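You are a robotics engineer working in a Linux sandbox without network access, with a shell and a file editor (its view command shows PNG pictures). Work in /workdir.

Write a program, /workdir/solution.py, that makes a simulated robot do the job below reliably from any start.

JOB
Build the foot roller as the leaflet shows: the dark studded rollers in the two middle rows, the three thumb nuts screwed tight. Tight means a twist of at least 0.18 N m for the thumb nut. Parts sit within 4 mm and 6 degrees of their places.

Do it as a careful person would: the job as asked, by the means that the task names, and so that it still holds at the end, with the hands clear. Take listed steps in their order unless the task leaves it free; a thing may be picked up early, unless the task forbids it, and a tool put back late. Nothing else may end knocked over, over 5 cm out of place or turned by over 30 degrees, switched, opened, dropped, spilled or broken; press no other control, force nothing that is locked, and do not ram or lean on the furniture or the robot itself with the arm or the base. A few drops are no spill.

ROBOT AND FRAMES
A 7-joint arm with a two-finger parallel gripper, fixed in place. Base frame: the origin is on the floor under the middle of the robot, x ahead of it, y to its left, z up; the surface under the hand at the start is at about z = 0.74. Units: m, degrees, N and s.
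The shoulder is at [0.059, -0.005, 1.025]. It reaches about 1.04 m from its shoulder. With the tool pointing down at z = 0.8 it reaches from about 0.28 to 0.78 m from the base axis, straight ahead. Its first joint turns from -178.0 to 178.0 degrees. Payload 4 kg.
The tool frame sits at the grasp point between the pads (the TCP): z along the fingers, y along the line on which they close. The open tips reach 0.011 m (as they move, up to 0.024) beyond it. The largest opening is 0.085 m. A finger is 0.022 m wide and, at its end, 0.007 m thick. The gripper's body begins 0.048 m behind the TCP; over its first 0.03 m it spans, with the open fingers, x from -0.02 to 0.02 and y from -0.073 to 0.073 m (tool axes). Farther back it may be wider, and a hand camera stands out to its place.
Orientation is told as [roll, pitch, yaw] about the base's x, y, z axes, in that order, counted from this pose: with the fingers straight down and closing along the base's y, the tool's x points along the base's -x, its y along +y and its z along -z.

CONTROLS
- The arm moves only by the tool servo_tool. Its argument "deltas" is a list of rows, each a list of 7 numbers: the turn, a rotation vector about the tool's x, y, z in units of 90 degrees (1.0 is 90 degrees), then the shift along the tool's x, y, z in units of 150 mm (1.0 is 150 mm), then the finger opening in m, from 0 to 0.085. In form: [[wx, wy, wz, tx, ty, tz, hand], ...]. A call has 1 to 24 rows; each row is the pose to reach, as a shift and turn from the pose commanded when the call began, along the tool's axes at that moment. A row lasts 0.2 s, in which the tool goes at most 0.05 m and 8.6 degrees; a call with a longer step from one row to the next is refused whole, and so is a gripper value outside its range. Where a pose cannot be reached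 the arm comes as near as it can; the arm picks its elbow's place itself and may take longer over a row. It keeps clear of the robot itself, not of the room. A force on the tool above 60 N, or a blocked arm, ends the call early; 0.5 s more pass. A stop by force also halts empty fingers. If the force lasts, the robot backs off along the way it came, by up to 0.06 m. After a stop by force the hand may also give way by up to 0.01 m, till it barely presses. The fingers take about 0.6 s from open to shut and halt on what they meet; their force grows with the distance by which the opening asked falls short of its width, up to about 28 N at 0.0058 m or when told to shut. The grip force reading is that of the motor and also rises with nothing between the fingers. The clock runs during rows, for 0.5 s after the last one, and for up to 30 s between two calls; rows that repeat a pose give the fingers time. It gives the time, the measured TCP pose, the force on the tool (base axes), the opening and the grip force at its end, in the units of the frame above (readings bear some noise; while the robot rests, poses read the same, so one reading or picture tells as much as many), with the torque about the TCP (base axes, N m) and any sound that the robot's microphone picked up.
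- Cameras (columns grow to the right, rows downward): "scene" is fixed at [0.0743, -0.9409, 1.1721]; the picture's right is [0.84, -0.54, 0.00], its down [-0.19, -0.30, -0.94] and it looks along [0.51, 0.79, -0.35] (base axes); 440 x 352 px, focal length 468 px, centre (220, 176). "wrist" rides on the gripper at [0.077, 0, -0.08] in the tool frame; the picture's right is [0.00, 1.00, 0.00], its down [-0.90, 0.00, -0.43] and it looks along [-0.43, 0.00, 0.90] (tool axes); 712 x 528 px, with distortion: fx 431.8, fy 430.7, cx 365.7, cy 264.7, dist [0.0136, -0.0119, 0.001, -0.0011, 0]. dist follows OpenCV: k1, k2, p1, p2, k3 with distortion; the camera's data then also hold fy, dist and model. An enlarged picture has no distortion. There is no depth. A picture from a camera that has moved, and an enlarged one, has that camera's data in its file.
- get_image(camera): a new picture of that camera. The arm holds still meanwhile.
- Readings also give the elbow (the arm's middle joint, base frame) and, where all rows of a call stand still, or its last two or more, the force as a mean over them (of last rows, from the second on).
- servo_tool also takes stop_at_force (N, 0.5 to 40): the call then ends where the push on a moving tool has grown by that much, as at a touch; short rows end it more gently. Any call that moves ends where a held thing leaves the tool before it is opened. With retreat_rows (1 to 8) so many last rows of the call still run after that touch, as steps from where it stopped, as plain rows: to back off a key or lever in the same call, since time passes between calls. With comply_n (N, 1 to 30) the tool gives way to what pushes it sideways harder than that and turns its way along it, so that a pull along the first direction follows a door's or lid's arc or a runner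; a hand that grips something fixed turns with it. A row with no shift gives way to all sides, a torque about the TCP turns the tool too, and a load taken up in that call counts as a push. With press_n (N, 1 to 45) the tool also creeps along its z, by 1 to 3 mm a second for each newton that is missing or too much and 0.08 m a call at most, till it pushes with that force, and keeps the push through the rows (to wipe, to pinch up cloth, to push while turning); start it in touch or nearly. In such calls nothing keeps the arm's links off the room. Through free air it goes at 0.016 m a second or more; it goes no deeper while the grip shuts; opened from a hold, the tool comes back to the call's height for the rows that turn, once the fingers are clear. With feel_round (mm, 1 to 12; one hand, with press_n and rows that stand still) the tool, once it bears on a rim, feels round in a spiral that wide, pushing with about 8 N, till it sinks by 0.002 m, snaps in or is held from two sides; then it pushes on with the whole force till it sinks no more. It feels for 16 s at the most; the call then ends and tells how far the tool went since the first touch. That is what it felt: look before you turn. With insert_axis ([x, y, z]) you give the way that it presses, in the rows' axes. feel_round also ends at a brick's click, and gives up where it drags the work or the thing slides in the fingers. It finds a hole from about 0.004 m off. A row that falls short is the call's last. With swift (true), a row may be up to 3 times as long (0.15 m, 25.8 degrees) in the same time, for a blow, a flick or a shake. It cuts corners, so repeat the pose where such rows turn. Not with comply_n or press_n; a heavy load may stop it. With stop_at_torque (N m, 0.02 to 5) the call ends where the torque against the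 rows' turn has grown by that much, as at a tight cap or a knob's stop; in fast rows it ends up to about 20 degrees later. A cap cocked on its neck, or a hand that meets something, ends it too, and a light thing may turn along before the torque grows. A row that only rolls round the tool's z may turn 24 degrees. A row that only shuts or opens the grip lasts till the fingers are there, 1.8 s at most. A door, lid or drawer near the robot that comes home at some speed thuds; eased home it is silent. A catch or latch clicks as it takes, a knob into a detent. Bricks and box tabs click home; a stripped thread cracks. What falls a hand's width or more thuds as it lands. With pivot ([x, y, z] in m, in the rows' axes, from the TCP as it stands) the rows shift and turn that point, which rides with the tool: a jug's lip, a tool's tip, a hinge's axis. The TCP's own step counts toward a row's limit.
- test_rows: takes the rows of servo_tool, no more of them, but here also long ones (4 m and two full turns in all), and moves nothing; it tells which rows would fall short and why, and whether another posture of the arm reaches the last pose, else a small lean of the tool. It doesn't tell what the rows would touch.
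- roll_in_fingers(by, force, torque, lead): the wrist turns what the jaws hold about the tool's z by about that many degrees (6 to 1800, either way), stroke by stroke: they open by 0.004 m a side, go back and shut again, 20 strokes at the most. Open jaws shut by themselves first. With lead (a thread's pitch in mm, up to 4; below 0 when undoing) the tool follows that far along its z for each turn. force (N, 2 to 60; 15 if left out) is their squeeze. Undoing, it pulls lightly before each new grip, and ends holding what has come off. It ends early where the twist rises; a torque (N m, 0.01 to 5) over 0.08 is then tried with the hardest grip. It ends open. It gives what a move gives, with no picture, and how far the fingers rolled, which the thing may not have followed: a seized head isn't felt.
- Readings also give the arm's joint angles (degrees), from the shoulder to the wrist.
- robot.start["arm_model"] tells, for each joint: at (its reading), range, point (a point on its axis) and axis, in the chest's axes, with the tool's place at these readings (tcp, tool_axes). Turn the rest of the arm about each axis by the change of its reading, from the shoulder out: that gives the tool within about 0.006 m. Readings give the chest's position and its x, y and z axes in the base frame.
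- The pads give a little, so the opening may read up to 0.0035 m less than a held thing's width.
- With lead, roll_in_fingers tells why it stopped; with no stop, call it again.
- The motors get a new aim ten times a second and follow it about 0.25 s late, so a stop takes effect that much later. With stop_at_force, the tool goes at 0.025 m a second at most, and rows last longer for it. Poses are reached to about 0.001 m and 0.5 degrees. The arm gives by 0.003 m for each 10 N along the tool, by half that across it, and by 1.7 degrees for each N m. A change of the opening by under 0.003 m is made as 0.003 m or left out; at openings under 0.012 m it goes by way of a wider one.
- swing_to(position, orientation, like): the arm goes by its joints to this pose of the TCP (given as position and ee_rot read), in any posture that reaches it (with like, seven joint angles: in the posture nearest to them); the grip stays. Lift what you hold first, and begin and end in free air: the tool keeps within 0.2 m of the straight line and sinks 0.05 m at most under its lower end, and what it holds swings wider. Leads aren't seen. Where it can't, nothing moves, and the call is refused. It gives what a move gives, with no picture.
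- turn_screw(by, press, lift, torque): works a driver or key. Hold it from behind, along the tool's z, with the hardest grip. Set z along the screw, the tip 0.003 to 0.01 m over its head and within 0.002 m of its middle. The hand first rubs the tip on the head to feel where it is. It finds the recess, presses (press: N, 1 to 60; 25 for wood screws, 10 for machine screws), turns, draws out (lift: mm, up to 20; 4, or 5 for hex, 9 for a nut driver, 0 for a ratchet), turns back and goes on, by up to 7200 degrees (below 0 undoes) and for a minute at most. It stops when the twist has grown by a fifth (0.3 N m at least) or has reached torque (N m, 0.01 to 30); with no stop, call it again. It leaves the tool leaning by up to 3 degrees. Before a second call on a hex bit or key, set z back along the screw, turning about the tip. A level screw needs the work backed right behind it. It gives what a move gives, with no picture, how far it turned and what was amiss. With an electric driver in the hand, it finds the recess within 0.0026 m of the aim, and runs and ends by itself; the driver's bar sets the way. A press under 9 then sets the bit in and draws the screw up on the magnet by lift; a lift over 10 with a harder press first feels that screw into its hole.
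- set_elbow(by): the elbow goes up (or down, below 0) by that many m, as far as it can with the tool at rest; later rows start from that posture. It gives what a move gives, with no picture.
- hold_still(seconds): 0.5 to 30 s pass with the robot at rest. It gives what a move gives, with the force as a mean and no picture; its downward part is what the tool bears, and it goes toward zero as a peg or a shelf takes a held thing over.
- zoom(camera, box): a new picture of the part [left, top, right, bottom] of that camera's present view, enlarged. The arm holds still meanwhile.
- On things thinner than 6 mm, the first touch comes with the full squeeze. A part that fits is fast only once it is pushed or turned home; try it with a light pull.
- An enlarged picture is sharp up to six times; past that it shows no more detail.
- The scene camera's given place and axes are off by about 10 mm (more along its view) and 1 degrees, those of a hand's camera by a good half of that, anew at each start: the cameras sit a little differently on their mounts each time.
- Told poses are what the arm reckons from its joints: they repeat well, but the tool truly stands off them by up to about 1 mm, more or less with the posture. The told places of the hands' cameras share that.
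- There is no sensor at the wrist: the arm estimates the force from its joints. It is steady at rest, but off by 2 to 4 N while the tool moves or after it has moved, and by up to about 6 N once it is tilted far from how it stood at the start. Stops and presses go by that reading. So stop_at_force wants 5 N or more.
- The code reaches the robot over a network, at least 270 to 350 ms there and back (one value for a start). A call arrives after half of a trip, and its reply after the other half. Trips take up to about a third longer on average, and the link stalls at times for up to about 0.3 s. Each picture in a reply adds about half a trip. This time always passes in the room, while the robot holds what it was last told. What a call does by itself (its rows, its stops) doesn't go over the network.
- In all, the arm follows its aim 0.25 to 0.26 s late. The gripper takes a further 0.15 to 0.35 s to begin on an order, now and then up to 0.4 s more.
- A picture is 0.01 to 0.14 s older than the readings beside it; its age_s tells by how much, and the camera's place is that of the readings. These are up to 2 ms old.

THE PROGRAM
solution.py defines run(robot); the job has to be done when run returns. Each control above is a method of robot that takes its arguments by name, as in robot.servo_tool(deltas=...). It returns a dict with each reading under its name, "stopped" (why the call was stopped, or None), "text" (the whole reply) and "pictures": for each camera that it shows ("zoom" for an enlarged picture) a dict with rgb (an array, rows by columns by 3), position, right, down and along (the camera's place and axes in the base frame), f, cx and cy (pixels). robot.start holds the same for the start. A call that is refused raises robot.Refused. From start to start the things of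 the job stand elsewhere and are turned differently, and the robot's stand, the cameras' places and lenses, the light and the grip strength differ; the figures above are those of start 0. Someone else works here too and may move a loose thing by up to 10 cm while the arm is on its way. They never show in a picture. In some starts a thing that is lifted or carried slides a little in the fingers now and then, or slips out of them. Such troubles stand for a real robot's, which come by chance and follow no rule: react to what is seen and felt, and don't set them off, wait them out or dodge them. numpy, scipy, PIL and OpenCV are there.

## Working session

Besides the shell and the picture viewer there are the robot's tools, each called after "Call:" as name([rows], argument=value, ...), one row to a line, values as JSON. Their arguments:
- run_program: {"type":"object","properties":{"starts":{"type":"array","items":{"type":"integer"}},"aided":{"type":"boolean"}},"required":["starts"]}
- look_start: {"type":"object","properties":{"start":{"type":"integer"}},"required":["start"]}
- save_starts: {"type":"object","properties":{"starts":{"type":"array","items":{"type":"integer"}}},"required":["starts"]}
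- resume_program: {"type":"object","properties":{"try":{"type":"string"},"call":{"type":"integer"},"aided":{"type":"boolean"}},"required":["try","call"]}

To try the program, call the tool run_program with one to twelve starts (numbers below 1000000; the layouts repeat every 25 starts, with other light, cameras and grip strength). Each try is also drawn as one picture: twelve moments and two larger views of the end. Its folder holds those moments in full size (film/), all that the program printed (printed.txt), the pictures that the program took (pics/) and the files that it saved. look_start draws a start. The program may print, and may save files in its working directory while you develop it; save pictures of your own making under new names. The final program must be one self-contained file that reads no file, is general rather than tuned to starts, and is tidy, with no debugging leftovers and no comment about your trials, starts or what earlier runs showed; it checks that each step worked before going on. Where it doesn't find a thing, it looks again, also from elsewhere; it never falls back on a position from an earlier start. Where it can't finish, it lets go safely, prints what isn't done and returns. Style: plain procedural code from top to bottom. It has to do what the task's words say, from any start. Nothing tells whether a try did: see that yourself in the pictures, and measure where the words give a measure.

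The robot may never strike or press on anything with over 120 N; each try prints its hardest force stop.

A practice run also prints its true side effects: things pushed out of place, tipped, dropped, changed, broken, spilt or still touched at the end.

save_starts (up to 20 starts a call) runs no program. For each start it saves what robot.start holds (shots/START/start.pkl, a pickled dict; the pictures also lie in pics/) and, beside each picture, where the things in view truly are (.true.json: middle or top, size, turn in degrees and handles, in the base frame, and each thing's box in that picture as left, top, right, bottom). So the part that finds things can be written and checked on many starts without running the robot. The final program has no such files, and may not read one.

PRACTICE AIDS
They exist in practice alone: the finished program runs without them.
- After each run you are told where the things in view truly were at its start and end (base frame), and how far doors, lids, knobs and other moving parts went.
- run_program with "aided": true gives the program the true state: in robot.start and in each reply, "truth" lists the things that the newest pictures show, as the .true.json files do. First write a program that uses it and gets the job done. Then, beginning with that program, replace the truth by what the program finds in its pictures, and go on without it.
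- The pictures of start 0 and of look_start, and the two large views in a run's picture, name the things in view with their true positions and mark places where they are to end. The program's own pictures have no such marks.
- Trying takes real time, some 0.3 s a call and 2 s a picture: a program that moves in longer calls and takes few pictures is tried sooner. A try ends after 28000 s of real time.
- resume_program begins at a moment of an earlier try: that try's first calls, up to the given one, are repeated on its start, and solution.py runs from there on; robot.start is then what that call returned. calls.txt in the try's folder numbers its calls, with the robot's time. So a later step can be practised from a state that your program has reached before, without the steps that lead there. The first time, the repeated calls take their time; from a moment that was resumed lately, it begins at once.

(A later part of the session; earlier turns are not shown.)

```bash
cd /workdir && cat src/p3*.py src/p4*.py
```

```text
# ---------------------------------------------------------------- seeing

def develop(picture):
    """A picture without distortion, with its tints and the lie of its edges."""
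    lens = np.array([[picture["f"], 0, picture["cx"]], [0, picture.get("fy", picture["f"]), picture["cy"]], Z])
    maps = cv2.initUndistortRectifyMap(lens, np.array(picture.get("dist", np.zeros(5))), None, lens,
                                       picture["rgb"].shape[1::-1], cv2.CV_32FC1)
    image = cv2.remap(picture["rgb"].astype(np.float32), *maps, cv2.INTER_CUBIC, borderMode=cv2.BORDER_REPLICATE)
    red, green, blue = np.log(cv2.GaussianBlur(image, (0, 0), 1.2).clip(0) + 2).transpose(2, 0, 1)
    image = cv2.GaussianBlur(image, (0, 0), 0.7) / np.median(image)
    return SimpleNamespace(lens=lens, image=image, tints=np.dstack([red - green, green - blue, green]),
                           grain=grain_of(image), reply=S.reply, tool=S.tool, width=S.width)


def grain_of(image):
    """For each pixel a complex number: twice the angle of the edge there, and up to 1 for its clearness."""
    slope = (cv2.Sobel(image, cv2.CV_32F, 1, 0) + 1j * cv2.Sobel(image, cv2.CV_32F, 0, 1)) / 8
    energy = (abs(slope) ** 2).sum(2)
    floor = (FAINT * (image.mean(2) + 0.2)) ** 2 + 0.3 * cv2.GaussianBlur(energy, (0, 0), 2.5)
    return -(slope ** 2).sum(2) / (energy + floor)


def look():
    read(S.robot.hold_still(seconds=0.5))
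    return develop(S.robot.get_image(camera="wrist")["pictures"]["wrist"])


def eye_of(view):
    return (view.tool @ S.mount)[:3, 3]


def project(view, points):
    rays = carry(inv(view.tool @ S.mount), points) @ view.lens.T
    return rays[..., :2] / np.maximum(rays[..., 2:], 1e-3)


def sample(image, pixels):
    """The image's values at these pixels (rows, columns, 2); zero outside it."""
    pixels = pixels.astype(np.float32)
    if np.iscomplexobj(image):
        return sample(image.real.copy(), pixels) + 1j * sample(image.imag.copy(), pixels)
    return cv2.remap(image, pixels, None, cv2.INTER_LINEAR)


def in_sight(view, points, things):
    """Which points lie within the picture, hidden neither by the fingers nor by these things."""
    pixels = project(view, points)
    seen = ((pixels > 4) & (pixels < np.array(view.image.shape[1::-1]) - 5)).all(1)
    fingers = [(view.tool @ place, half + S.doubt, None) for place, half, _ in finger_solids(round(view.width, 3))]
    for place, half, axis in fingers + placed_solids(things):
        half = half - 0.0003 if axis is None else half * np.where(np.arange(3) == axis, 0.98, 0.7)
        start = carry(inv(place), points)
        way = carry(inv(place), eye_of(view)) - start + 1e-12
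        a, b = (-half - start) / way, (half - start) / way
        enter, leave = np.minimum(a, b).max(1), np.maximum(a, b).min(1)
        seen &= (enter > leave) | (leave < 0) | (enter > 1)
    return seen


def seen_edges(view, kind, place, others):
    """The edges in sight of a thing at that place, in its own frame, and their share of all its edges."""
    edges = outline(kind, carry(inv(place), eye_of(view)))
    own = [] if kind in ("rail", "nut") else [thing(kind, place)]
    if kind == "frame":
        own += [thing(part.kind, place @ part.seat) for part in S.built]
    seen = in_sight(view, carry(place, edges[:, :3]), own + list(others))
    return edges[seen], seen.mean()


def traced(view, edges, places):
    """Where these edges fall in the picture, for one or many places, and which way they run there."""
    points, ahead = [p @ places[..., :3, :3].swapaxes(-1, -2) + places[..., None, :3, 3]
                     for p in (edges[:, :3], edges[:, :3] + 1e-4 * edges[:, 3:])]
    pixels = project(view, points)
    way = project(view, ahead) - pixels
    return pixels, way / (norm(way, axis=-1, keepdims=True) + 1e-12)


def agreement(view, edges, places, blur=0.0):
    """For each place, how well the picture's edges follow the thing's; 1 at best."""
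    pixels, way = traced(view, edges, np.array(places))
    grain = view.grain
    if blur:
        real, imaginary = [cv2.GaussianBlur(part.copy(), (0, 0), blur) for part in (grain.real, grain.imag)]
        grain = real + 1j * imaginary
    return (sample(grain, pixels) * (way[..., 0] - 1j * way[..., 1]) ** 2).real.sum(1) / max(len(edges), 10)


def edge_offsets(view, pixels, way, reach):
    """How far beside each point the picture has an edge of the same direction, and how clear that is."""
    across = way[:, ::-1] * (-1, 1)
    steps = np.arange(-reach - 1, reach + 1.1, 0.5)
    probes = pixels[:, None] + steps[:, None] * across[:, None]
    profile = sum(sample(view.image, probes + k * way[:, None]) for k in (-1, 0, 1)) / 3
    slope = norm(profile[:, 2:] - profile[:, :-2], axis=2)
    clear = (sample(view.grain, probes[:, 2:-2]) * (way[:, :1] - 1j * way[:, 1:]) ** 2).real.clip(0)
    left, middle, right = slope[:, :-2], slope[:, 1:-1], slope[:, 2:]
    merit = clear * np.sqrt(middle) * ((middle >= left) & (middle > right)) * np.exp(-(steps[2:-2] / reach) ** 2)
    best = np.arange(len(pixels)), merit.argmax(1)
    bend = np.minimum(left - 2 * middle + right, -1e-9)[best]
    offsets = steps[2:-2][best[1]] + (0.25 * (left - right)[best] / bend).clip(-0.25, 0.25)
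    return offsets, across, clear[best] * (merit[best] > 0)


def fit(views, kind, guess, spread, others=(), reaches=REACHES):
    """Lays a thing's outline on the edges in these pictures.

    The spread tells how far it may be from the guess: along its axes and about them.
    The result has its place, its match with the pictures and the share of it that is in sight.
    """
    spread = np.r_[spread[:3], np.radians(spread[3:])]
    change, place = np.zeros(6), guess
    for reach in reaches:
        sights = [(view, *seen_edges(view, kind, place, others)) for view in views]
        sights = [sight for sight in sights if len(sight[1]) >= 10]
        nudged = np.array([guess @ small_move(change + 1e-5 * unit) for unit in np.eye(6)])
        stiffness, pull = np.diag(spread ** -2.0), -change / spread ** 2
        for view, edges, _ in sights:
            pixels, way = traced(view, edges, place)
            offsets, across, clear = edge_offsets(view, pixels, way, reach)
            slopes = ((traced(view, edges, nudged)[0] - pixels) * across).sum(2).T / 1e-5
            weighted = slopes.T * clear / (1 + (2.5 * offsets / reach) ** 2) / EDGE_NOISE ** 2
            stiffness, pull = stiffness + weighted @ slopes, pull + weighted @ offsets
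        change = change + np.linalg.solve(stiffness, pull)
        place = guess @ small_move(change)
    shares = sum(share for _, _, share in sights)
    match = sum(agreement(view, edges, [place])[0] * share for view, edges, share in sights) / (shares + 1e-9)
    return SimpleNamespace(**vars(thing(kind, place)), match=match, share=shares / len(views))


def around(guess, *moves):
    """All places that these shifts along a thing's axes and turns about them give."""
    moves = np.array(list(product(*moves)))
    changes = np.tile(np.eye(4), (len(moves), 1, 1))
    changes[:, :3, :3], changes[:, :3, 3] = turn(moves[:, 3:]), moves[:, :3]
    return guess @ changes


def steps_to(limit, step):
    return np.arange(-round(limit / step), round(limit / step) + 1) * step


def best_of(views, kind, places, others=(), blur=1.5):
    """The one of these places at which the thing suits the pictures best. The middle one sets its outline."""
    scores = np.zeros(len(places))
    for view in views:
        edges, share = seen_edges(view, kind, places[len(places) // 2], others)
        for first in range(0, len(places) * (len(edges) >= 10), 10000):
            batch = slice(first, first + 10000)
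            scores[batch] += share * agreement(view, edges[::len(edges) // 150 + 1], places[batch], blur)
    return places[scores.argmax() if scores.any() else len(places) // 2]


def colour_bins(view):
    bins = ((view.tints - S.table_tint) / (0.025, 0.04, 0.2) + 16).astype(int)
    return np.ravel_multi_index(bins.transpose(2, 0, 1), (32, 32, 32), mode="clip")


def histogram(bins):
    counts = np.bincount(bins.ravel(), minlength=32 ** 3) / max(1, bins.size)
    return ndimage.gaussian_filter(counts.reshape(32, 32, 32), 0.8).ravel()


def tinted(view, kind):
    """The pixels that have a kind's colour."""
    low, high = TINTS[kind]
    tints = view.tints - S.table_tint
    return ((tints > low) & (tints < high)).all(2).astype(np.float32)


def likeness(view, kind):
    """The pixels that look like a kind. Rollers are told from wood and shade by their texture and learnt colours."""
    if kind not in S.palettes:
        return tinted(view, kind)
    bins = colour_bins(view)
    usual = (S.palettes[kind] > 0.7 * histogram(bins) + 1e-5)[bins]
    textured = cv2.GaussianBlur(abs(view.grain), (0, 0), 5) > TEXTURE
    return cv2.morphologyEx(tinted(view, kind) * usual * textured, cv2.MORPH_CLOSE, np.ones((5, 5)))


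def silhouette(view, one):
    """The pixels that the main body of a thing covers."""
    corners = project(view, carry(one.place, skin(one.solids[0], 0.01))).clip(-9000, 9000).astype(np.int32)
    return cv2.fillConvexPoly(np.zeros(view.image.shape[:2], np.uint8), cv2.convexHull(corners), 1) > 0


def surface(views, one):
    """How much of a thing has its kind's colour, and how clearly edges run across it, as on a roller."""
    points = np.array(list(product(np.linspace(-0.8, 0.8, 60), steps_to(0.6, 0.3), [0]))) * HALF[one.kind]
    edges, found = np.c_[points, np.tile(X, (len(points), 1))], []
    for view in views:
        seen = in_sight(view, carry(one.place, points), screens())
        if seen.any():
            pixels, way = traced(view, edges[seen], one.place)
            grain = sample(view.grain, pixels[None])[0] * (way[:, 0] - 1j * way[:, 1]) ** 2
            found.append(np.c_[sample(tinted(view, one.kind), pixels[None])[0], (abs(grain) - grain.real) / 2])
    return np.vstack(found).mean(0) if found else (0.0, 0.0)


def level_grid(view, middle, span, cell, others):
    """A level grid round a point: its places, their pixels and which of them are in sight."""
    steps = steps_to(span, cell)
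    grid = middle + steps[:, None, None] * Y + steps[None, :, None] * X
    free = in_sight(view, grid[::4, ::4].reshape(-1, 3), others).reshape(grid[::4, ::4].shape[:2])
    return grid, project(view, grid), cv2.resize(free.astype(np.float32), grid.shape[:2])


def spot(view, kind, middle, span, cell, others=()):
    """Likely places of things of a kind that lie level, within a span round a point at their height."""
    top = 0 if kind in ROLLERS else HALF[kind][2]
    depth = eye_of(view)[2] - middle[2] - top
    grid, pixels, free = level_grid(view, middle + top * Z, span, cell, others)
    smooth = cv2.GaussianBlur(view.image, (0, 0), 0.35 * cell * view.lens[0, 0] / depth)
    size = (fft.next_fast_len(len(grid) + round(max(HALF[kind]) / cell)),) * 2
    grain = fft.fft2(grain_of(sample(smooth, pixels)) * free, size)
    edges = outline(kind, (depth + top) * Z)
    flat = (edges[:, 0] + 1j * edges[:, 1]) * depth / (depth + top - edges[:, 2]) / cell
    best, best_yaw = np.zeros(grid.shape[:2]), np.zeros(grid.shape[:2])
    for yaw in np.arange(0, np.pi, np.pi if kind == "nut" else 1.2 * cell / max(HALF[kind])):
        points, way = flat * np.exp(1j * yaw), (edges[:, 3] + 1j * edges[:, 4]) * np.exp(1j * yaw)
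        stencil = np.zeros(size, np.complex64)
        np.add.at(stencil, (np.rint(points.imag).astype(int), np.rint(points.real).astype(int)), way ** 2)
        score = fft.ifft2(grain * fft.fft2(stencil).conj()).real[:len(grid), :len(grid)] / len(points)
        best_yaw[score > best] = np.degrees(yaw)
        best = np.maximum(best, score)
    colour = sample(tinted(view, kind), pixels) * free
    best *= cv2.GaussianBlur(colour, (0, 0), min(HALF[kind][:2]) / 2 / cell) > 0.3
    apart = 2 * round(0.008 / cell) + 1
    peaks = np.argwhere((best == cv2.dilate(best, np.ones((apart, apart)))) & (best > 0.1))
    peaks = sorted(map(tuple, peaks), key=lambda peak: -best[peak])
    return [pose(grid[peak] - top * Z, turn(best_yaw[peak] * Z)) for peak in peaks]


# ---------------------------------------------------------------- keeping clear

def built_parts():
    return [thing(part.kind, S.frame.place @ part.seat) for part in S.built]


def surroundings(without=None):
    return [one for one in S.fixtures + [S.frame] + built_parts() + S.loose if one is not without]


def skin(solid, spacing):
    """Points on a solid's surface."""
    place, half, axis = solid
    points = np.array(list(product(*[np.linspace(-1, 1, int(2 * h / spacing) + 2) for h in half])))
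    points = points[abs(points).max(1) == 1]
    if axis is not None:
        across = np.arange(3) != axis
        points[:, across] *= (abs(points[:, across]).max(1) / (norm(points[:, across], axis=1) + 1e-9))[:, None]
    return carry(place, points * half)


@cache
def hand_skin(opening):
    """Points on the hand, each with the room it needs beyond what the fingertips do."""
    found = []
    for solid in hand_solids(opening):
        back = -solid[0][2, 3]
        spacing, margin = (0.004, 0) if back < 0.015 else (0.006, 0.001) if back < 0.12 else (0.016, 0.01)
        points = skin(solid, spacing)
        found.append(np.c_[points, np.full(len(points), margin)])
    return np.vstack(found)


@cache
def swept_skin(opening, shut):
    """Points on the hand at an opening, and on its fingertips as they close from there."""
    tips = [hand_skin(round(width, 3)) for width in np.arange(shut, opening, 0.01)]
    return np.vstack([hand_skin(opening)] + [points[points[:, 2] > 0.005] for points in tips])


def distances(points, placed):
    """How far each point is from the nearest of these solids, up to 0.05; negative inside one."""
    nearest = np.full(len(points), 0.05)
    low, high = points.min(0) - 0.05, points.max(0) + 0.05
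    for place, half, axis in placed:
        extent = abs(place[:3, :3]) @ half
        if (place[:3, 3] + extent < low).any() or (place[:3, 3] - extent > high).any():
            continue
        local = (points - place[:3, 3]) @ place[:3, :3]
        outside = abs(local) - half
        if axis is not None:
            outside = np.c_[outside[:, axis], norm(np.delete(local, axis, 1), axis=1) - half[1]]
        nearest = np.minimum(nearest, norm(outside.clip(0), axis=1) + outside.max(1).clip(None, 0))
    return nearest


def clearances(points, placed):
    return np.minimum(distances(points, placed), points[:, 2] - TABLE)


def room(tools, points, placed):
    """The least room that these points, riding with the tool, have at any of these poses."""
    return min((clearances(carry(tool, points[:, :3]), placed) - points[:, 3]).min() for tool in tools)


def load_skin():
    """Points on the hand as it is now, and on what it holds."""
    points = hand_skin(round(S.width, 3))
    for solid in placed_solids([S.held] if S.held else []):
        points = np.vstack([points, np.pad(skin(solid, 0.005), ((0, 0), (0, 1)))])
    return points


def upward(tool):
    """The steepest way up that stays between the fingers, for one or many poses of the tool."""
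    way = Z - tool[..., :3, 1] * tool[..., 2:3, 1]
    return way / (norm(way, axis=-1, keepdims=True) + 1e-9)


def raised(tool, by):
    return shifted(tool, by * upward(tool))


def travel(goal, opening=None):
    """Goes to the goal over the top of things and round the leaflet. Tells whether it got there."""
    set_fingers(opening or S.opening)
    points, placed = load_skin(), placed_solids(surroundings())
    ends = [(end, room([end], points, placed)) for end in (S.tool, goal)]
    routes = [[goal]] if near(S.tool, goal, 0.05, 30) else []
    for up, back, out in sorted(product((0, 0.02, 0.05, 0.1, 0.2), (0, 0.05, 0.1, 0.2), (0, 0.04)), key=sum):
        corners = []
        for end in (S.tool, goal):
            over = shifted(end, max(0, CARRY_Z + up - carry(end, points[:, :3])[:, 2].min()) * Z)
            over[1, 3] += out * np.sign(end[1, 3] - S.frame.place[1, 3])
            corners.append([over, shifted(over, -back * end[:3, 2] * (1, 1, 0) - back * X / 2)][:1 + (back > 0)])
        routes.append(corners[0] + corners[1][::-1] + [goal])
    least_lack, best_route = 0.008, None
    for route in routes:
        way, start, yaw = [], S.tool, S.yaw
        for corner in route:
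            leg, yaw = line_to(start, corner, yaw, 0.012)
            way, start = way + leg, corner
        lack = max(stretch(np.array(way))) - FULL_REACH
        for tool in way:
            if lack < least_lack:
                wanted = min(0.012, *[left + 0.1 * gap(end, tool)[0] for end, left in ends])
                lack = max(lack, wanted - room([tool], points, placed))
        if lack < least_lack:
            least_lack, best_route = lack, route
        if lack < 0.001:
            break
    for corner in best_route or []:
        lowering = corner is goal and corner[2, 3] < S.tool[2, 3] - 0.005 and near(corner, S.tool, 0.12, 5)
        if not near(S.tool, corner, 0.002, 1) and not move(corner, 0.02 if S.held else 0.04, 10 * lowering):
            return False
    return near(S.tool, goal, 0.008, 5)


def cheapest(tools, costs, openings, shut=OPEN, without=None):
    """Of tool poses, each with a cost and an opening, the best one in reach at which the hand has room to shut."""
    wound = abs(nearest_angle(heading(np.cross(tools[:, :3, 1], Z)) - easy_yaw(tools[:, :3, 3]), 0))
    turned = np.degrees(np.arccos((((tools[:, :3, :3] * S.tool[:3, :3]).sum((1, 2)) - 1) / 2).clip(-1, 1)))
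    costs = costs + (wound / 130) ** 2 + turned / 120 + 60 * (stretch(tools) - EASY_REACH).clip(0)
    wrists = tools[:, :2, 3] - WRIST_TO_TCP * tools[:, :2, 2]
    for tool in S.missed:
        alike = (tools[:, :3, :3] * tool[:3, :3]).sum((1, 2)) > 2.9
        costs = costs + 2 * alike * (norm(tools[:, :3, 3] - tool[:3, 3], axis=1) < 0.012)
    possible = (wound < 140) & (stretch(tools) < FULL_REACH - 0.004) & (norm(wrists, axis=1) > NEAREST_WRIST)
    possible &= (stretch(tools) > FOLDED_REACH) & (tools[:, 2, 2] < -0.35)
    tools, costs, openings, numbers = tools[possible], costs[possible], openings[possible], np.flatnonzero(possible)
    placed = placed_solids(surroundings(without))
    least = np.full(len(tools), 0.004)
    while len(tools):
        best = (costs + 1500 * (0.004 - least) + 10000 * (0.001 - least).clip(0)).argmin()
        points, lifts = swept_skin(openings[best], shut), (0, LOOK_UP / 2, LOOK_UP)
        rooms = np.array([clearances(carry(raised(tools[best], lift), points[:, :3]), placed) - points[:, 3]
                          for lift in lifts])
        if rooms.min() > least[best] - 1e-5:
            return SimpleNamespace(tool=tools[best], opening=openings[best], number=numbers[best])
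        # The tightest point of this pose is tried on all others at once.
        lift, point = np.unravel_index(rooms.argmin(), rooms.shape)
        same = openings == openings[best]
        there = tools[same, :3] @ np.r_[points[point, :3], 1] + lifts[lift] * upward(tools[same])
        least[same] = np.minimum(least[same], clearances(there, placed) - points[point, 3])
        tools, costs, openings, numbers, least = [values[least > -0.001]
                                                  for values in (tools, costs, openings, numbers, least)]
    return None


def level_like(place):
    """The same place and length direction, with z as far up as it goes."""
    x = place[:3, 0]
    y = np.cross(Z, x) / norm(np.cross(Z, x))
    return pose(place[:3, 3], np.c_[x, y, np.cross(x, y)])


def turnings(kind):
    """The turns that leave a part as it was."""
    if kind == "nut":
        return np.array([pose(axes=turn(yaw * Z)) for yaw in range(0, 360, 3)])
    spins = steps_to(48, 8) if kind in ROLLERS else [0]
    return np.array([pose(axes=turn(yaw * Z) @ turn(spin * X)) for yaw in (0, 180) for spin in spins])


def sideways_lean(tools):
    return np.degrees(np.arcsin(abs(tools[..., 2, 1]).clip(0, 1)))


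def ways_to_hold(part):
    """The frames in which to grip a part, best first, each with the best lean along it and rise of the hand.

    Only the first leads to its seat; the others serve to get it out of where it lies and to turn it over.
    """
    if part.kind in ROLLERS:
        return [(level_like(part.place), 0, 0)]
    if part.kind == "rail":
        on_sides = [(part.place @ pose(axes=turn(roll * X)), 0, RAIL_GRIP.highers[-1]) for roll in (90, -90)]
        return [(part.place, RAIL_GRIP.pitches[0], 0)] + on_sides
    return [(part.place, 0, 0), (part.place @ pose(axes=turn(180 * X)), 45, 0), (pose(part.place[:3, 3]), 0, 0)]


def grip_pose(kind, pitch, along, aside, higher):
    """The tool's pose in a part's frame, and how much of the usual depth of the grip is lost with it."""
    sin, cos = abs(np.sin(np.radians(pitch))) + 1e-9, np.cos(np.radians(pitch))
    height = higher - GRIPS[kind].depth + PAD * (cos + sin)
    if kind == "nut":
        # A nut is met only along its middle, and first by the finger that still stands wide and drawn back.
        edge = height - min((PAD + along * sin) / cos, (PAD - along * cos) / sin)
        higher = edge + NUT_GRIP.depth + finger_swing(NUT_GRIP.width + 2 * abs(aside))[1]
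    return pose([along, aside, height], attitude(180, pitch)) @ pose((PAD - TIP) * Z), higher


def between_rollers(part):
    """For a nut that has sunk between two rollers, its place in the frame and its way to the middle of their length."""
    x, y, z = carry(inv(S.frame.place), part.place[:3, 3])
    if part.kind == "nut" and abs(x) < ROWS[-1] and abs(y) < WALL_Y and z < AXLE_Z:
        return SimpleNamespace(x=ROW_PITCH * round(x / ROW_PITCH), y=y, to_middle=np.sign(y) * WALL_Y / 2 - y)
    return None


def plan_pinch(sunk):
    """The grasp for such a nut, from which the hand still has to press down; or None.

    Upright fingers ease the rollers apart by their play. Where the hand has no room for that it leans,
    and the fingers' corners reach the nut if that lies midway between the walls.
    """
    over = S.frame.place @ pose([sunk.x, sunk.y, AXLE_Z + PRESS])
    tool = over @ pose(axes=attitude(180)) @ pose(-TIP * Z)
    placed = placed_solids([S.frame] + [one for one in built_parts() if one.kind not in ROLLERS])
    if room([shifted(tool, -PINCH_DEPTH * Z)], hand_skin(PINCH_OPENING), placed) < 0:
        if abs(sunk.to_middle) > PINCH_RANGE:
            return None
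        tool = over @ pose(axes=attitude(180, 45)) @ pose([PAD, 0, -TIP])
    return SimpleNamespace(tool=tool, opening=PINCH_OPENING, firm=False)


def plan_grasp(part):
    """The tool pose and the opening with which to take a part, and whether that grip is firm; or None.

    Beside an obstacle the hand may stand off-centre, for a nut opened wider; the closing finger draws the part in.
    """
    if sunk := between_rollers(part):
        return plan_pinch(sunk)
    grip = GRIPS[part.kind]
    choices = [(choice, *grip_pose(part.kind, *choice))
               for choice in product(grip.pitches, grip.alongs, grip.asides, grip.highers)]
    choices = [choice for choice in choices if choice[2] <= grip.highers[-1] + 0.002]
    for rank, (body, best_pitch, best_rise) in enumerate(ways_to_hold(part)):
        bodies = body @ turnings(part.kind)
        tools, costs, openings = [], [], []
        for (pitch, along, aside, _), tool, lost in choices:
            tools.append(bodies @ tool)
            lean = np.degrees(np.arccos(-tools[-1][:, 2, 2].clip(-1, 1)))
            costs.append(abs(pitch - best_pitch) / 20 + (lean - abs(pitch)).clip(0) / 15 + sideways_lean(bodies) / 16
                         + 5 * abs(along) / HALF[part.kind][0] + abs(aside) / 0.005
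                         + abs(max(0, lost) - best_rise) / 0.0015)
            openings.append(np.full(len(bodies), grip.opening + 2 * abs(aside) * (part.kind == "nut")))
        plan = cheapest(*map(np.concatenate, (tools, costs, openings)), grip.width, part)
        if plan:
            plan.firm = rank == 0 and choices[plan.number // len(bodies)][2] <= FIRM_LOSS
            return plan
    return None


def plan_drag(part):
    """The pose that holds the shut fingertips just over a part, and the way to draw it to a freer spot; or None."""
    points, placed = carry(part.place, skin(part.solids[0], 0.004)), placed_solids(surroundings(part))
    ways = turn(np.arange(0, 360, 2)[:, None] * Z) @ X * max(0.025, 0.6 * HALF[part.kind][0])
    rooms = np.array([[distances(points + share * way, placed) for share in (0.3, 0.6, 1)] for way in ways])
    way = ways[(rooms[:, -1].clip(0, 0.02).mean(1) + 2 * rooms.min((1, 2)).clip(None, 0) - ways[:, 0] / 100).argmax()]
    if sunk := between_rollers(part):
        way = S.frame.place[:3, 1] * np.copysign(max(STROKE, 0.85 * abs(sunk.to_middle)), sunk.to_middle)
    top = points[(points[:, 2] - 0.2 * norm((points - part.place[:3, 3])[:, :2], axis=1)).argmax()]
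    leans = [(0, 0)] + list(product((10, 20, 35, 50), range(0, 360, 45)))
    choices = list(product(heading(way) + np.arange(0, 360, 30), leans, steps_to(0.008, 0.004), steps_to(0.006, 0.003)))
    tools = np.array([pose(top + 0.004 * Z, attitude(yaw, *lean)) @ pose([x, y, -TIP]) for yaw, lean, x, y in choices])
    costs = np.array([lean[0] / 10 + np.hypot(x, y) / 0.004 for _, lean, x, y in choices])
    plan = cheapest(tools, costs + 2 * abs(tools[:, :3, 1] @ way) / norm(way), np.zeros(len(tools)))
    return plan and SimpleNamespace(tool=plan.tool, way=way)


def plan_seating(seat):
    """The tool pose that brings the held part into its seat, or None."""
    tools = seat @ turnings(S.held.kind) @ inv(S.held.place)
    grip = GRIPS[S.held.kind]
    return cheapest(tools, sideways_lean(tools) / 16, np.full(len(tools), grip.opening), grip.width)
```

```bash
cd /workdir && cat src/p5*.py
```

```text
# ---------------------------------------------------------------- finding things

def view_middle(view, height):
    camera = view.tool @ S.mount
    return camera[:3, 3] + camera[:3, 2] * (height - camera[2, 3]) / camera[2, 2]


def on_table(place):
    """The level pose on the table nearest to a frame's, taking the half turn that points away from the robot."""
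    return pose([*place[:2, 3], TABLE], turn(nearest_angle(2 * heading(place[:3, 0]), 0) / 2 * Z))


def rise():
    """Lifts the hand clear of everything and brings it to the middle of the table."""
    goal = pose([OVERVIEW[0][0], OVERVIEW[0][1], OVERVIEW_Z], attitude(180, OVERVIEW[0][2]))
    if S.frame and S.tool[2, 3] < OVERVIEW_Z - 0.01:
        travel(pose(goal[:3, 3], S.tool[:3, :3]))
    move(shifted(S.tool, max(0, OVERVIEW_Z - S.tool[2, 3]) * Z))
    swing(goal)


def overview(aside=0.0):
    """Pictures of the whole table from above."""
    rise()
    set_fingers(OPEN)
    views = []
    for x, y, lean in OVERVIEW:
        move(pose([x - abs(aside) / 2, y + aside, OVERVIEW_Z], attitude(180, lean)))
        views.append(look())
    rise()
    return views


def find_frame(views):
    """The view that shows the frame best and the frame as it shows there, or None."""
    found = []
    for view in views:
        for guess in spot(view, "frame", view_middle(view, TABLE), 0.33, 0.003)[:3]:
            seen = fit([view], "frame", on_table(guess), (0.01, 0.01, 0.01, 1, 1, 3), reaches=(8, 6, 4, 3, 2, 2))
            if seen.match > 0.4 and seen.share > 0.25:
                found.append((view, seen))
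    return max(found, key=lambda pair: pair[1].match * pair[1].share ** 0.25, default=None)


def solve_mount(given, sightings):
    """Sets the camera's mount, the frame's place and the joints' offsets to suit every sighting. Gives the misfit."""
    def places(unknowns):
        return given @ small_move(unknowns[:6]), S.frame.place @ small_move([*unknowns[6:8], 0, 0, 0, unknowns[8]])

    def errors(unknowns):
        mount, frame = places(unknowns)
        found = [unknowns[:3] / 0.008, unknowns[3:6] / 0.012, unknowns[9:] / 0.1]
        for view, seen in sightings:
            off = inv(frame) @ true_pose(view.reply, unknowns[9:]) @ mount @ seen
            found += [off[:3, 3] / 0.0005, Rotation.from_matrix(off[:3, :3]).as_rotvec() / 0.003]
        return np.concatenate(found)

    result = least_squares(errors, np.zeros(16), x_scale=[0.01] * 9 + [0.1] * 7, loss="soft_l1")
    (S.mount, S.frame.place), S.offsets = places(result.x), result.x[9:]
    return np.sqrt(np.mean(result.fun[13:] ** 2))


def sight_frame(view):
    """The frame's pose to the camera in a picture, or None."""
    view.tool = true_pose(view.reply, S.offsets)
    places = around(S.frame.place, *[steps_to(0.016, 0.001)] * 2, steps_to(0.006, 0.006), [0], [0], [0])
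    seen = fit([view], "frame", best_of([view], "frame", places), (0.005, 0.005, 0.005, 1, 1, 1))
    return inv(view.tool @ S.mount) @ seen.place if seen.match > 0.5 else None


def calibrate(view, seen):
    """Finds how the camera truly sits on the hand by looking at the frame from several sides."""
    given, views = S.mount, [view]
    S.frame = thing("frame", on_table(seen.place))
    solve_mount(given, [(view, inv(view.tool @ S.mount) @ seen.place)])
    for x, y, z, yaw, lean, toward in FRAME_VIEWS:
        move(shifted(pose([x, y, z], attitude(yaw, lean, toward)), S.frame.place[:3, 3]))
        views.append(look())
        sightings = [(view, seen) for view in views if (seen := sight_frame(view)) is not None]
        misfit = solve_mount(given, sightings) if sightings else np.inf
    if len(sightings) < len(FRAME_VIEWS) or misfit > 2:
        S.mount, S.offsets, S.frame = given, 0, None
        return False
    S.doubt = 0.001
    return True


def find_leaflet(views):
    """The leaflet, which stands behind the frame, or None."""
    behind = pose(S.frame.place[:3, 3] + (WALL_END + FOOT_X + 0.05) * X)
    places = around(behind, steps_to(0.05, 0.003), steps_to(0.075, 0.003), [0], [0], [0], steps_to(6, 1))
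    views = sorted(views, key=lambda view: -seen_edges(view, "leaflet", behind, ())[1])[:3]
    guesses = [best_of([view], "leaflet", places) for view in views]
    for view in views:
        guesses += [fit([view], "leaflet", guess, (0.003, 0.003, 1e-4, 0.01, 0.01, 1)).place for guess in guesses[:3]]
    matches = [np.mean([agreement(view, seen_edges(view, "leaflet", guess, ())[0], [guess])[0] for view in views])
               for guess in guesses]
    return thing("leaflet", guesses[np.argmax(matches)]) if max(matches) > 0.2 else None


def find_trays(views):
    """The green trays, each measured in the picture taken most nearly from above it."""
    found, cell = [], 0.001
    for view in views:
        grid, pixels, free = level_grid(view, view_middle(view, TABLE + TRAY_TOP), 0.33, cell, ())
        green = (sample(tinted(view, "tray"), pixels) * free > 0.5).astype(np.uint8)
        green = cv2.morphologyEx(green, cv2.MORPH_OPEN, np.ones((3, 3)))
        for contour in cv2.findContours(green, cv2.RETR_EXTERNAL, cv2.CHAIN_APPROX_SIMPLE)[0]:
            middle, size, yaw = cv2.minAreaRect(contour)
            size, yaw = size[::1 - 2 * (round(yaw / 90) % 2)], yaw - 90 * round(yaw / 90)
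            if 0.24 < min(size) * cell and max(size) * cell < 0.32:
                place = pose([*grid[0, 0, :2] + np.array(middle) * cell, TABLE], turn(yaw * Z))
                found.append((norm((place[:3, 3] - eye_of(view))[:2]), tray(place, *(np.array(size) + 1) * cell / 2)))
    trays = []
    for _, one in sorted(found, key=lambda pair: pair[0]):
        if all(gap(one.place, other.place)[0] > 0.15 for other in trays):
            trays.append(one)
    return trays


def resting_height(kind, point):
    """The height of the middle of such a part where it lies level there."""
    for one in S.fixtures:
        if one.kind == "tray" and (abs(carry(inv(one.place), point)[:2]) < one.half).all():
            return TABLE + HALF[kind][2] + (TRAY_CLEATS if kind == "rail" else TRAY_FLOOR)
    return TABLE + HALF[kind][2]


def at_height(view, place, height):
    """The place moved along the line of sight to that height."""
    ray = place[:3, 3] - eye_of(view)
    return shifted(place, ray * (height - place[2, 3]) / ray[2])


def screens():
    """The large things that may hide a part."""
    return [one for one in S.fixtures + [S.frame] + built_parts() if one.kind != "tray"]


def bulk(things):
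    """The solids of these things without their pins and studs."""
    return [solid for solid in placed_solids(things) if solid[2] is None or solid[1][1] > PIN + 1e-6]


def judge(views, kind, guess, spread, reaches=REACHES):
    """Fits a loose part and scores it by shape, colour and room. Its merit is that score, or zero if it is unlikely."""
    seen = fit(views, kind, guess, spread, screens(), reaches)
    colour, ribbing = surface(views, seen)
    sunk = -clearances(carry(seen.place, skin(seen.solids[0], 0.006)), bulk(screens())).min()
    seen.score = seen.match * colour * seen.share ** 0.5 / (1 + (max(0, sunk - 0.002) / 0.006) ** 2)
    likely = seen.match > 0.3 and seen.share > 0.35 and colour > 0.6 and (kind not in ROLLERS or ribbing > RIBBING)
    seen.merit = seen.score * likely
    return seen


def overlap(a, others):
    """Whether the core of a part lies within one of these things."""
    core = carry(a.place, steps_to(HALF[a.kind][0] - 0.009, 0.004)[:, None] * X)
    return clearances(core, bulk(others)).min() < min(HALF[a.kind]) / 3


def level_parts(view, kind, middle, span, cell):
    """What may be parts of a kind that lie level on the table or in a tray, each with its merit."""
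    return [judge([view], kind, at_height(view, guess, resting_height(kind, guess[:3, 3])), LEVEL_SPREAD)
            for guess in spot(view, kind, middle, span, cell, screens()[:1])[:16]]


def missing(kind):
    return sum(step[0] == kind for step in STEPS) - sum(part.kind == kind for part in S.built + S.loose)


def admit(found):
    """Adds the best of these finds to the loose parts, as long as some are missing."""
    for one in sorted(found, key=lambda one: -one.merit):
        if one.merit > 0 and missing(one.kind) and not overlap(one, [S.frame] + built_parts() + S.loose):
            S.loose.append(one)


def learn_colours(views):
    """Notes the colours that the rollers have in this light."""
    for kind in ROLLERS:
        bins = [colour_bins(view)[ndimage.binary_erosion(silhouette(view, one), iterations=3)]
                for view, one in product(views, S.loose)
                if one.kind == kind and in_sight(view, carry(one.place, skin(one.solids[0], 0.02)), screens()).all()]
        if bins and kind not in S.palettes:
            S.palettes[kind] = histogram(np.concatenate(bins))


def survey(aside):
    """Looks over the table and notes where everything is. Gives the pictures, or none without frame or leaflet."""
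    views = overview(aside)
    if not S.fixtures:
        S.table_tint = np.median([view.tints[:300:4, ::4] for view in views[-3:]], (0, 1, 2))
    sighting = find_frame(views)
    if S.frame is None:
        if not (sighting and calibrate(*sighting)):
            return []
        for view in views:
            view.tool = true_pose(view.reply, S.offsets)
    elif sighting and not near(on_table(sighting[1].place), S.frame.place, 0.003, 1):
        S.frame.place = on_table(sighting[1].place)
    leaflet = S.fixtures[0] if S.fixtures else find_leaflet(views)
    if leaflet is None:
        return []
    S.fixtures, S.loose = [leaflet] + find_trays(views), []
    admit([one for view, kind in product(views, GRIPS) if missing(kind)
           for one in level_parts(view, kind, view_middle(view, TABLE + TRAY_FLOOR + HALF[kind][2]), 0.36, 0.002)])
    learn_colours(views)
    return views


def close_views(point):
    """Pictures of a spot from three sides."""
    rolls = np.array([pose(axes=turn(roll * Z)) for roll in range(0, 360, 30)])
    ways = np.array([turn(side * Z) @ turn(lean * Y) for side in range(0, 360, 30) for lean in (10, 22, 35, 50)])
    cameras = np.array([pose(point, way @ FINGERS_DOWN) for way in ways])[:, None] @ rolls
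    tools = (cameras @ pose([0, 0.025, -VIEW_DISTANCE]) @ inv(S.mount)).reshape(-1, 4, 4)
    views = []
    for side in (180, 60, -60):
        costs = 20 * norm(ways[:, :, 2] - turn(side * Z) @ turn(22 * Y) @ Z, axis=1)
        plan = cheapest(tools, costs.repeat(len(rolls)), np.full(len(tools), OPEN))
        if plan and travel(plan.tool, OPEN):
            views.append(look())
    return views


def evidence(views, kind, points):
    """How strongly the pictures show a part not yet known at each of these points: from -1 to 1."""
    known = S.fixtures[:1] + [one for one in built_parts() + S.loose if one.kind == kind]
    votes = np.zeros((len(views), len(points)))
    for view, row in zip(views, votes):
        image = 2 * likeness(view, kind) - 1
        for one in known:
            image[ndimage.binary_dilation(silhouette(view, one), iterations=2) & (image > 0)] = 0
        image = cv2.GaussianBlur(image, (0, 0), 0.5 * min(HALF[kind]) * view.lens[0, 0] / (eye_of(view)[2] - TABLE))
        row[:] = ndimage.map_coordinates(image, project(view, points).T[::-1], order=0)
    likely = np.flatnonzero(votes.max(0) > 0)
    if len(likely):
        votes[:, likely] *= [in_sight(view, points[likely], screens()) for view in views]
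        votes[:, likely[clearances(points[likely], bulk(surroundings())) < min(HALF[kind]) - 0.005]] = -1
    return votes.sum(0) / (0.5 + (abs(votes) > 1e-6).sum(0))


def suspects(views, kind, low, high, cell):
    """The likeliest places between two corners for a part that lies in any way, best first."""
    grid = np.stack(np.meshgrid(*map(np.arange, low, high, [cell] * 3), indexing="ij"), -1)
    half = HALF[kind][0] - 0.009
    border = int(half / cell) + 2
    field = np.pad(evidence(views, kind, grid.reshape(-1, 3)).reshape(grid.shape[:3]), border)
    field[:, :, :border] = -1
    step = np.degrees(cell / half)
    ways = around(pose(), [0], [0], [0], [0], [0], np.arange(0, 180, step))[:, None] @ around(
        pose(), [0], [0], [0], [0], steps_to(min(45, np.degrees(0.04 / half)), step), [0])
    ways = ways.reshape(-1, 4, 4)[:1 if kind == "nut" else None]
    cores = np.rint(ways[:, None, :3, 0] * steps_to(half, half / 5)[:, None] / cell).astype(int)
    strides = np.array(field.strides) // field.itemsize
    middles = np.argsort(-field.ravel())[:min(2000, (field > 0).sum())]
    scores = np.array([field.ravel()[middle + cores @ strides].mean(1) for middle in middles]).reshape(-1, len(ways))
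    points = low + cell * (np.transpose(np.unravel_index(middles, field.shape)) - border)
    found = []
    for best in np.argsort(2 * points[:, 2] - scores.max(1)):
        one = thing(kind, shifted(ways[scores[best].argmax()], points[best]))
        if len(found) < 4 and scores[best].max() > 0.05 and not overlap(one, found):
            found.append(one)
    return found


def settle(views, guess):
    """Fits a part that lies in any way, from a rough guess. Gives the best few fits."""
    kind, half = guess.kind, HALF[guess.kind][0]
    if kind == "nut":
        places = [pose(guess.place[:3, 3], turn(side * Z) @ turn(tilt * Y)) for tilt in range(0, 181, 30)
                  for side in np.arange(0, 360, 360 / round(1 + 11 * np.sin(np.radians(tilt))))]
        places = [best_of(views, kind, around(place, *[steps_to(0.009, 0.0015)] * 3, [0], [0], [0]), screens())
                  for place in places]
    else:
        places, angle = [], np.degrees(0.0015 / half)
        for roll in range(-60, 91, 30) if kind == "rail" else [0]:
            place = guess.place @ pose(axes=turn(roll * X))
            for _ in range(2):
                place = best_of(views, kind, around(place, steps_to(0.015, 0.003), steps_to(0.0045, 0.0015),
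                                                    steps_to(0.009, 0.003), [0], steps_to(6 * angle, 2 * angle),
                                                    steps_to(3 * angle, angle)), screens(), blur=2.5)
            places.append(best_of(views, kind, around(place, steps_to(0.03, 0.0015), *[steps_to(0.001, 0.001)] * 2,
                                                      [0], [0], [0]), screens()))
    found = [judge(views, kind, place, FREE_SPREAD[kind], (5, 3)) for place in places]
    return [judge(views, kind, one.place, FREE_SPREAD[kind]) for one in sorted(found, key=lambda one: -one.score)[:4]]


def examine(kind, point):
    """Looks closely round a spot for parts of a kind, however they lie."""
    point = np.r_[point[:2], TABLE + 0.035]
    views = close_views(point)
    if len(views) < 2:
        return
    seen = fit(views, "frame", S.frame.place, (0.002, 0.002, 0.0005, 0.1, 0.1, 0.7))
    if seen.match > 0.35 and seen.share > 0.3:
        S.frame.place = seen.place
    for guess in suspects(views, kind, point - (0.15, 0.15, 0.029), point + (0.15, 0.15, 0.055), 0.004):
        if missing(kind) and not overlap(guess, S.loose):
            admit(settle(views, guess))


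def take_stock(kind, point, aside):
    """Finds out anew where things are. Parts of this kind that have moved are looked at closely, first near a point."""
    before = S.loose
    views = survey(aside)
    moved = [one for one in S.loose if one.kind == kind and all(gap(one.place, old.place)[0] > 0.004 for old in before)]
    S.loose = [one for one in S.loose if not any(one is other for other in moved)]
    points = [one.place[:3, 3] for one in suspects(views, kind, *WORK_SPACE, 0.007)[:3] + moved] + [point]
    for number, point in enumerate(points):
        if missing(kind) and all(norm((point - other)[:2]) > 0.05 for other in points[:number]):
            examine(kind, point)
    admit(moved)
```

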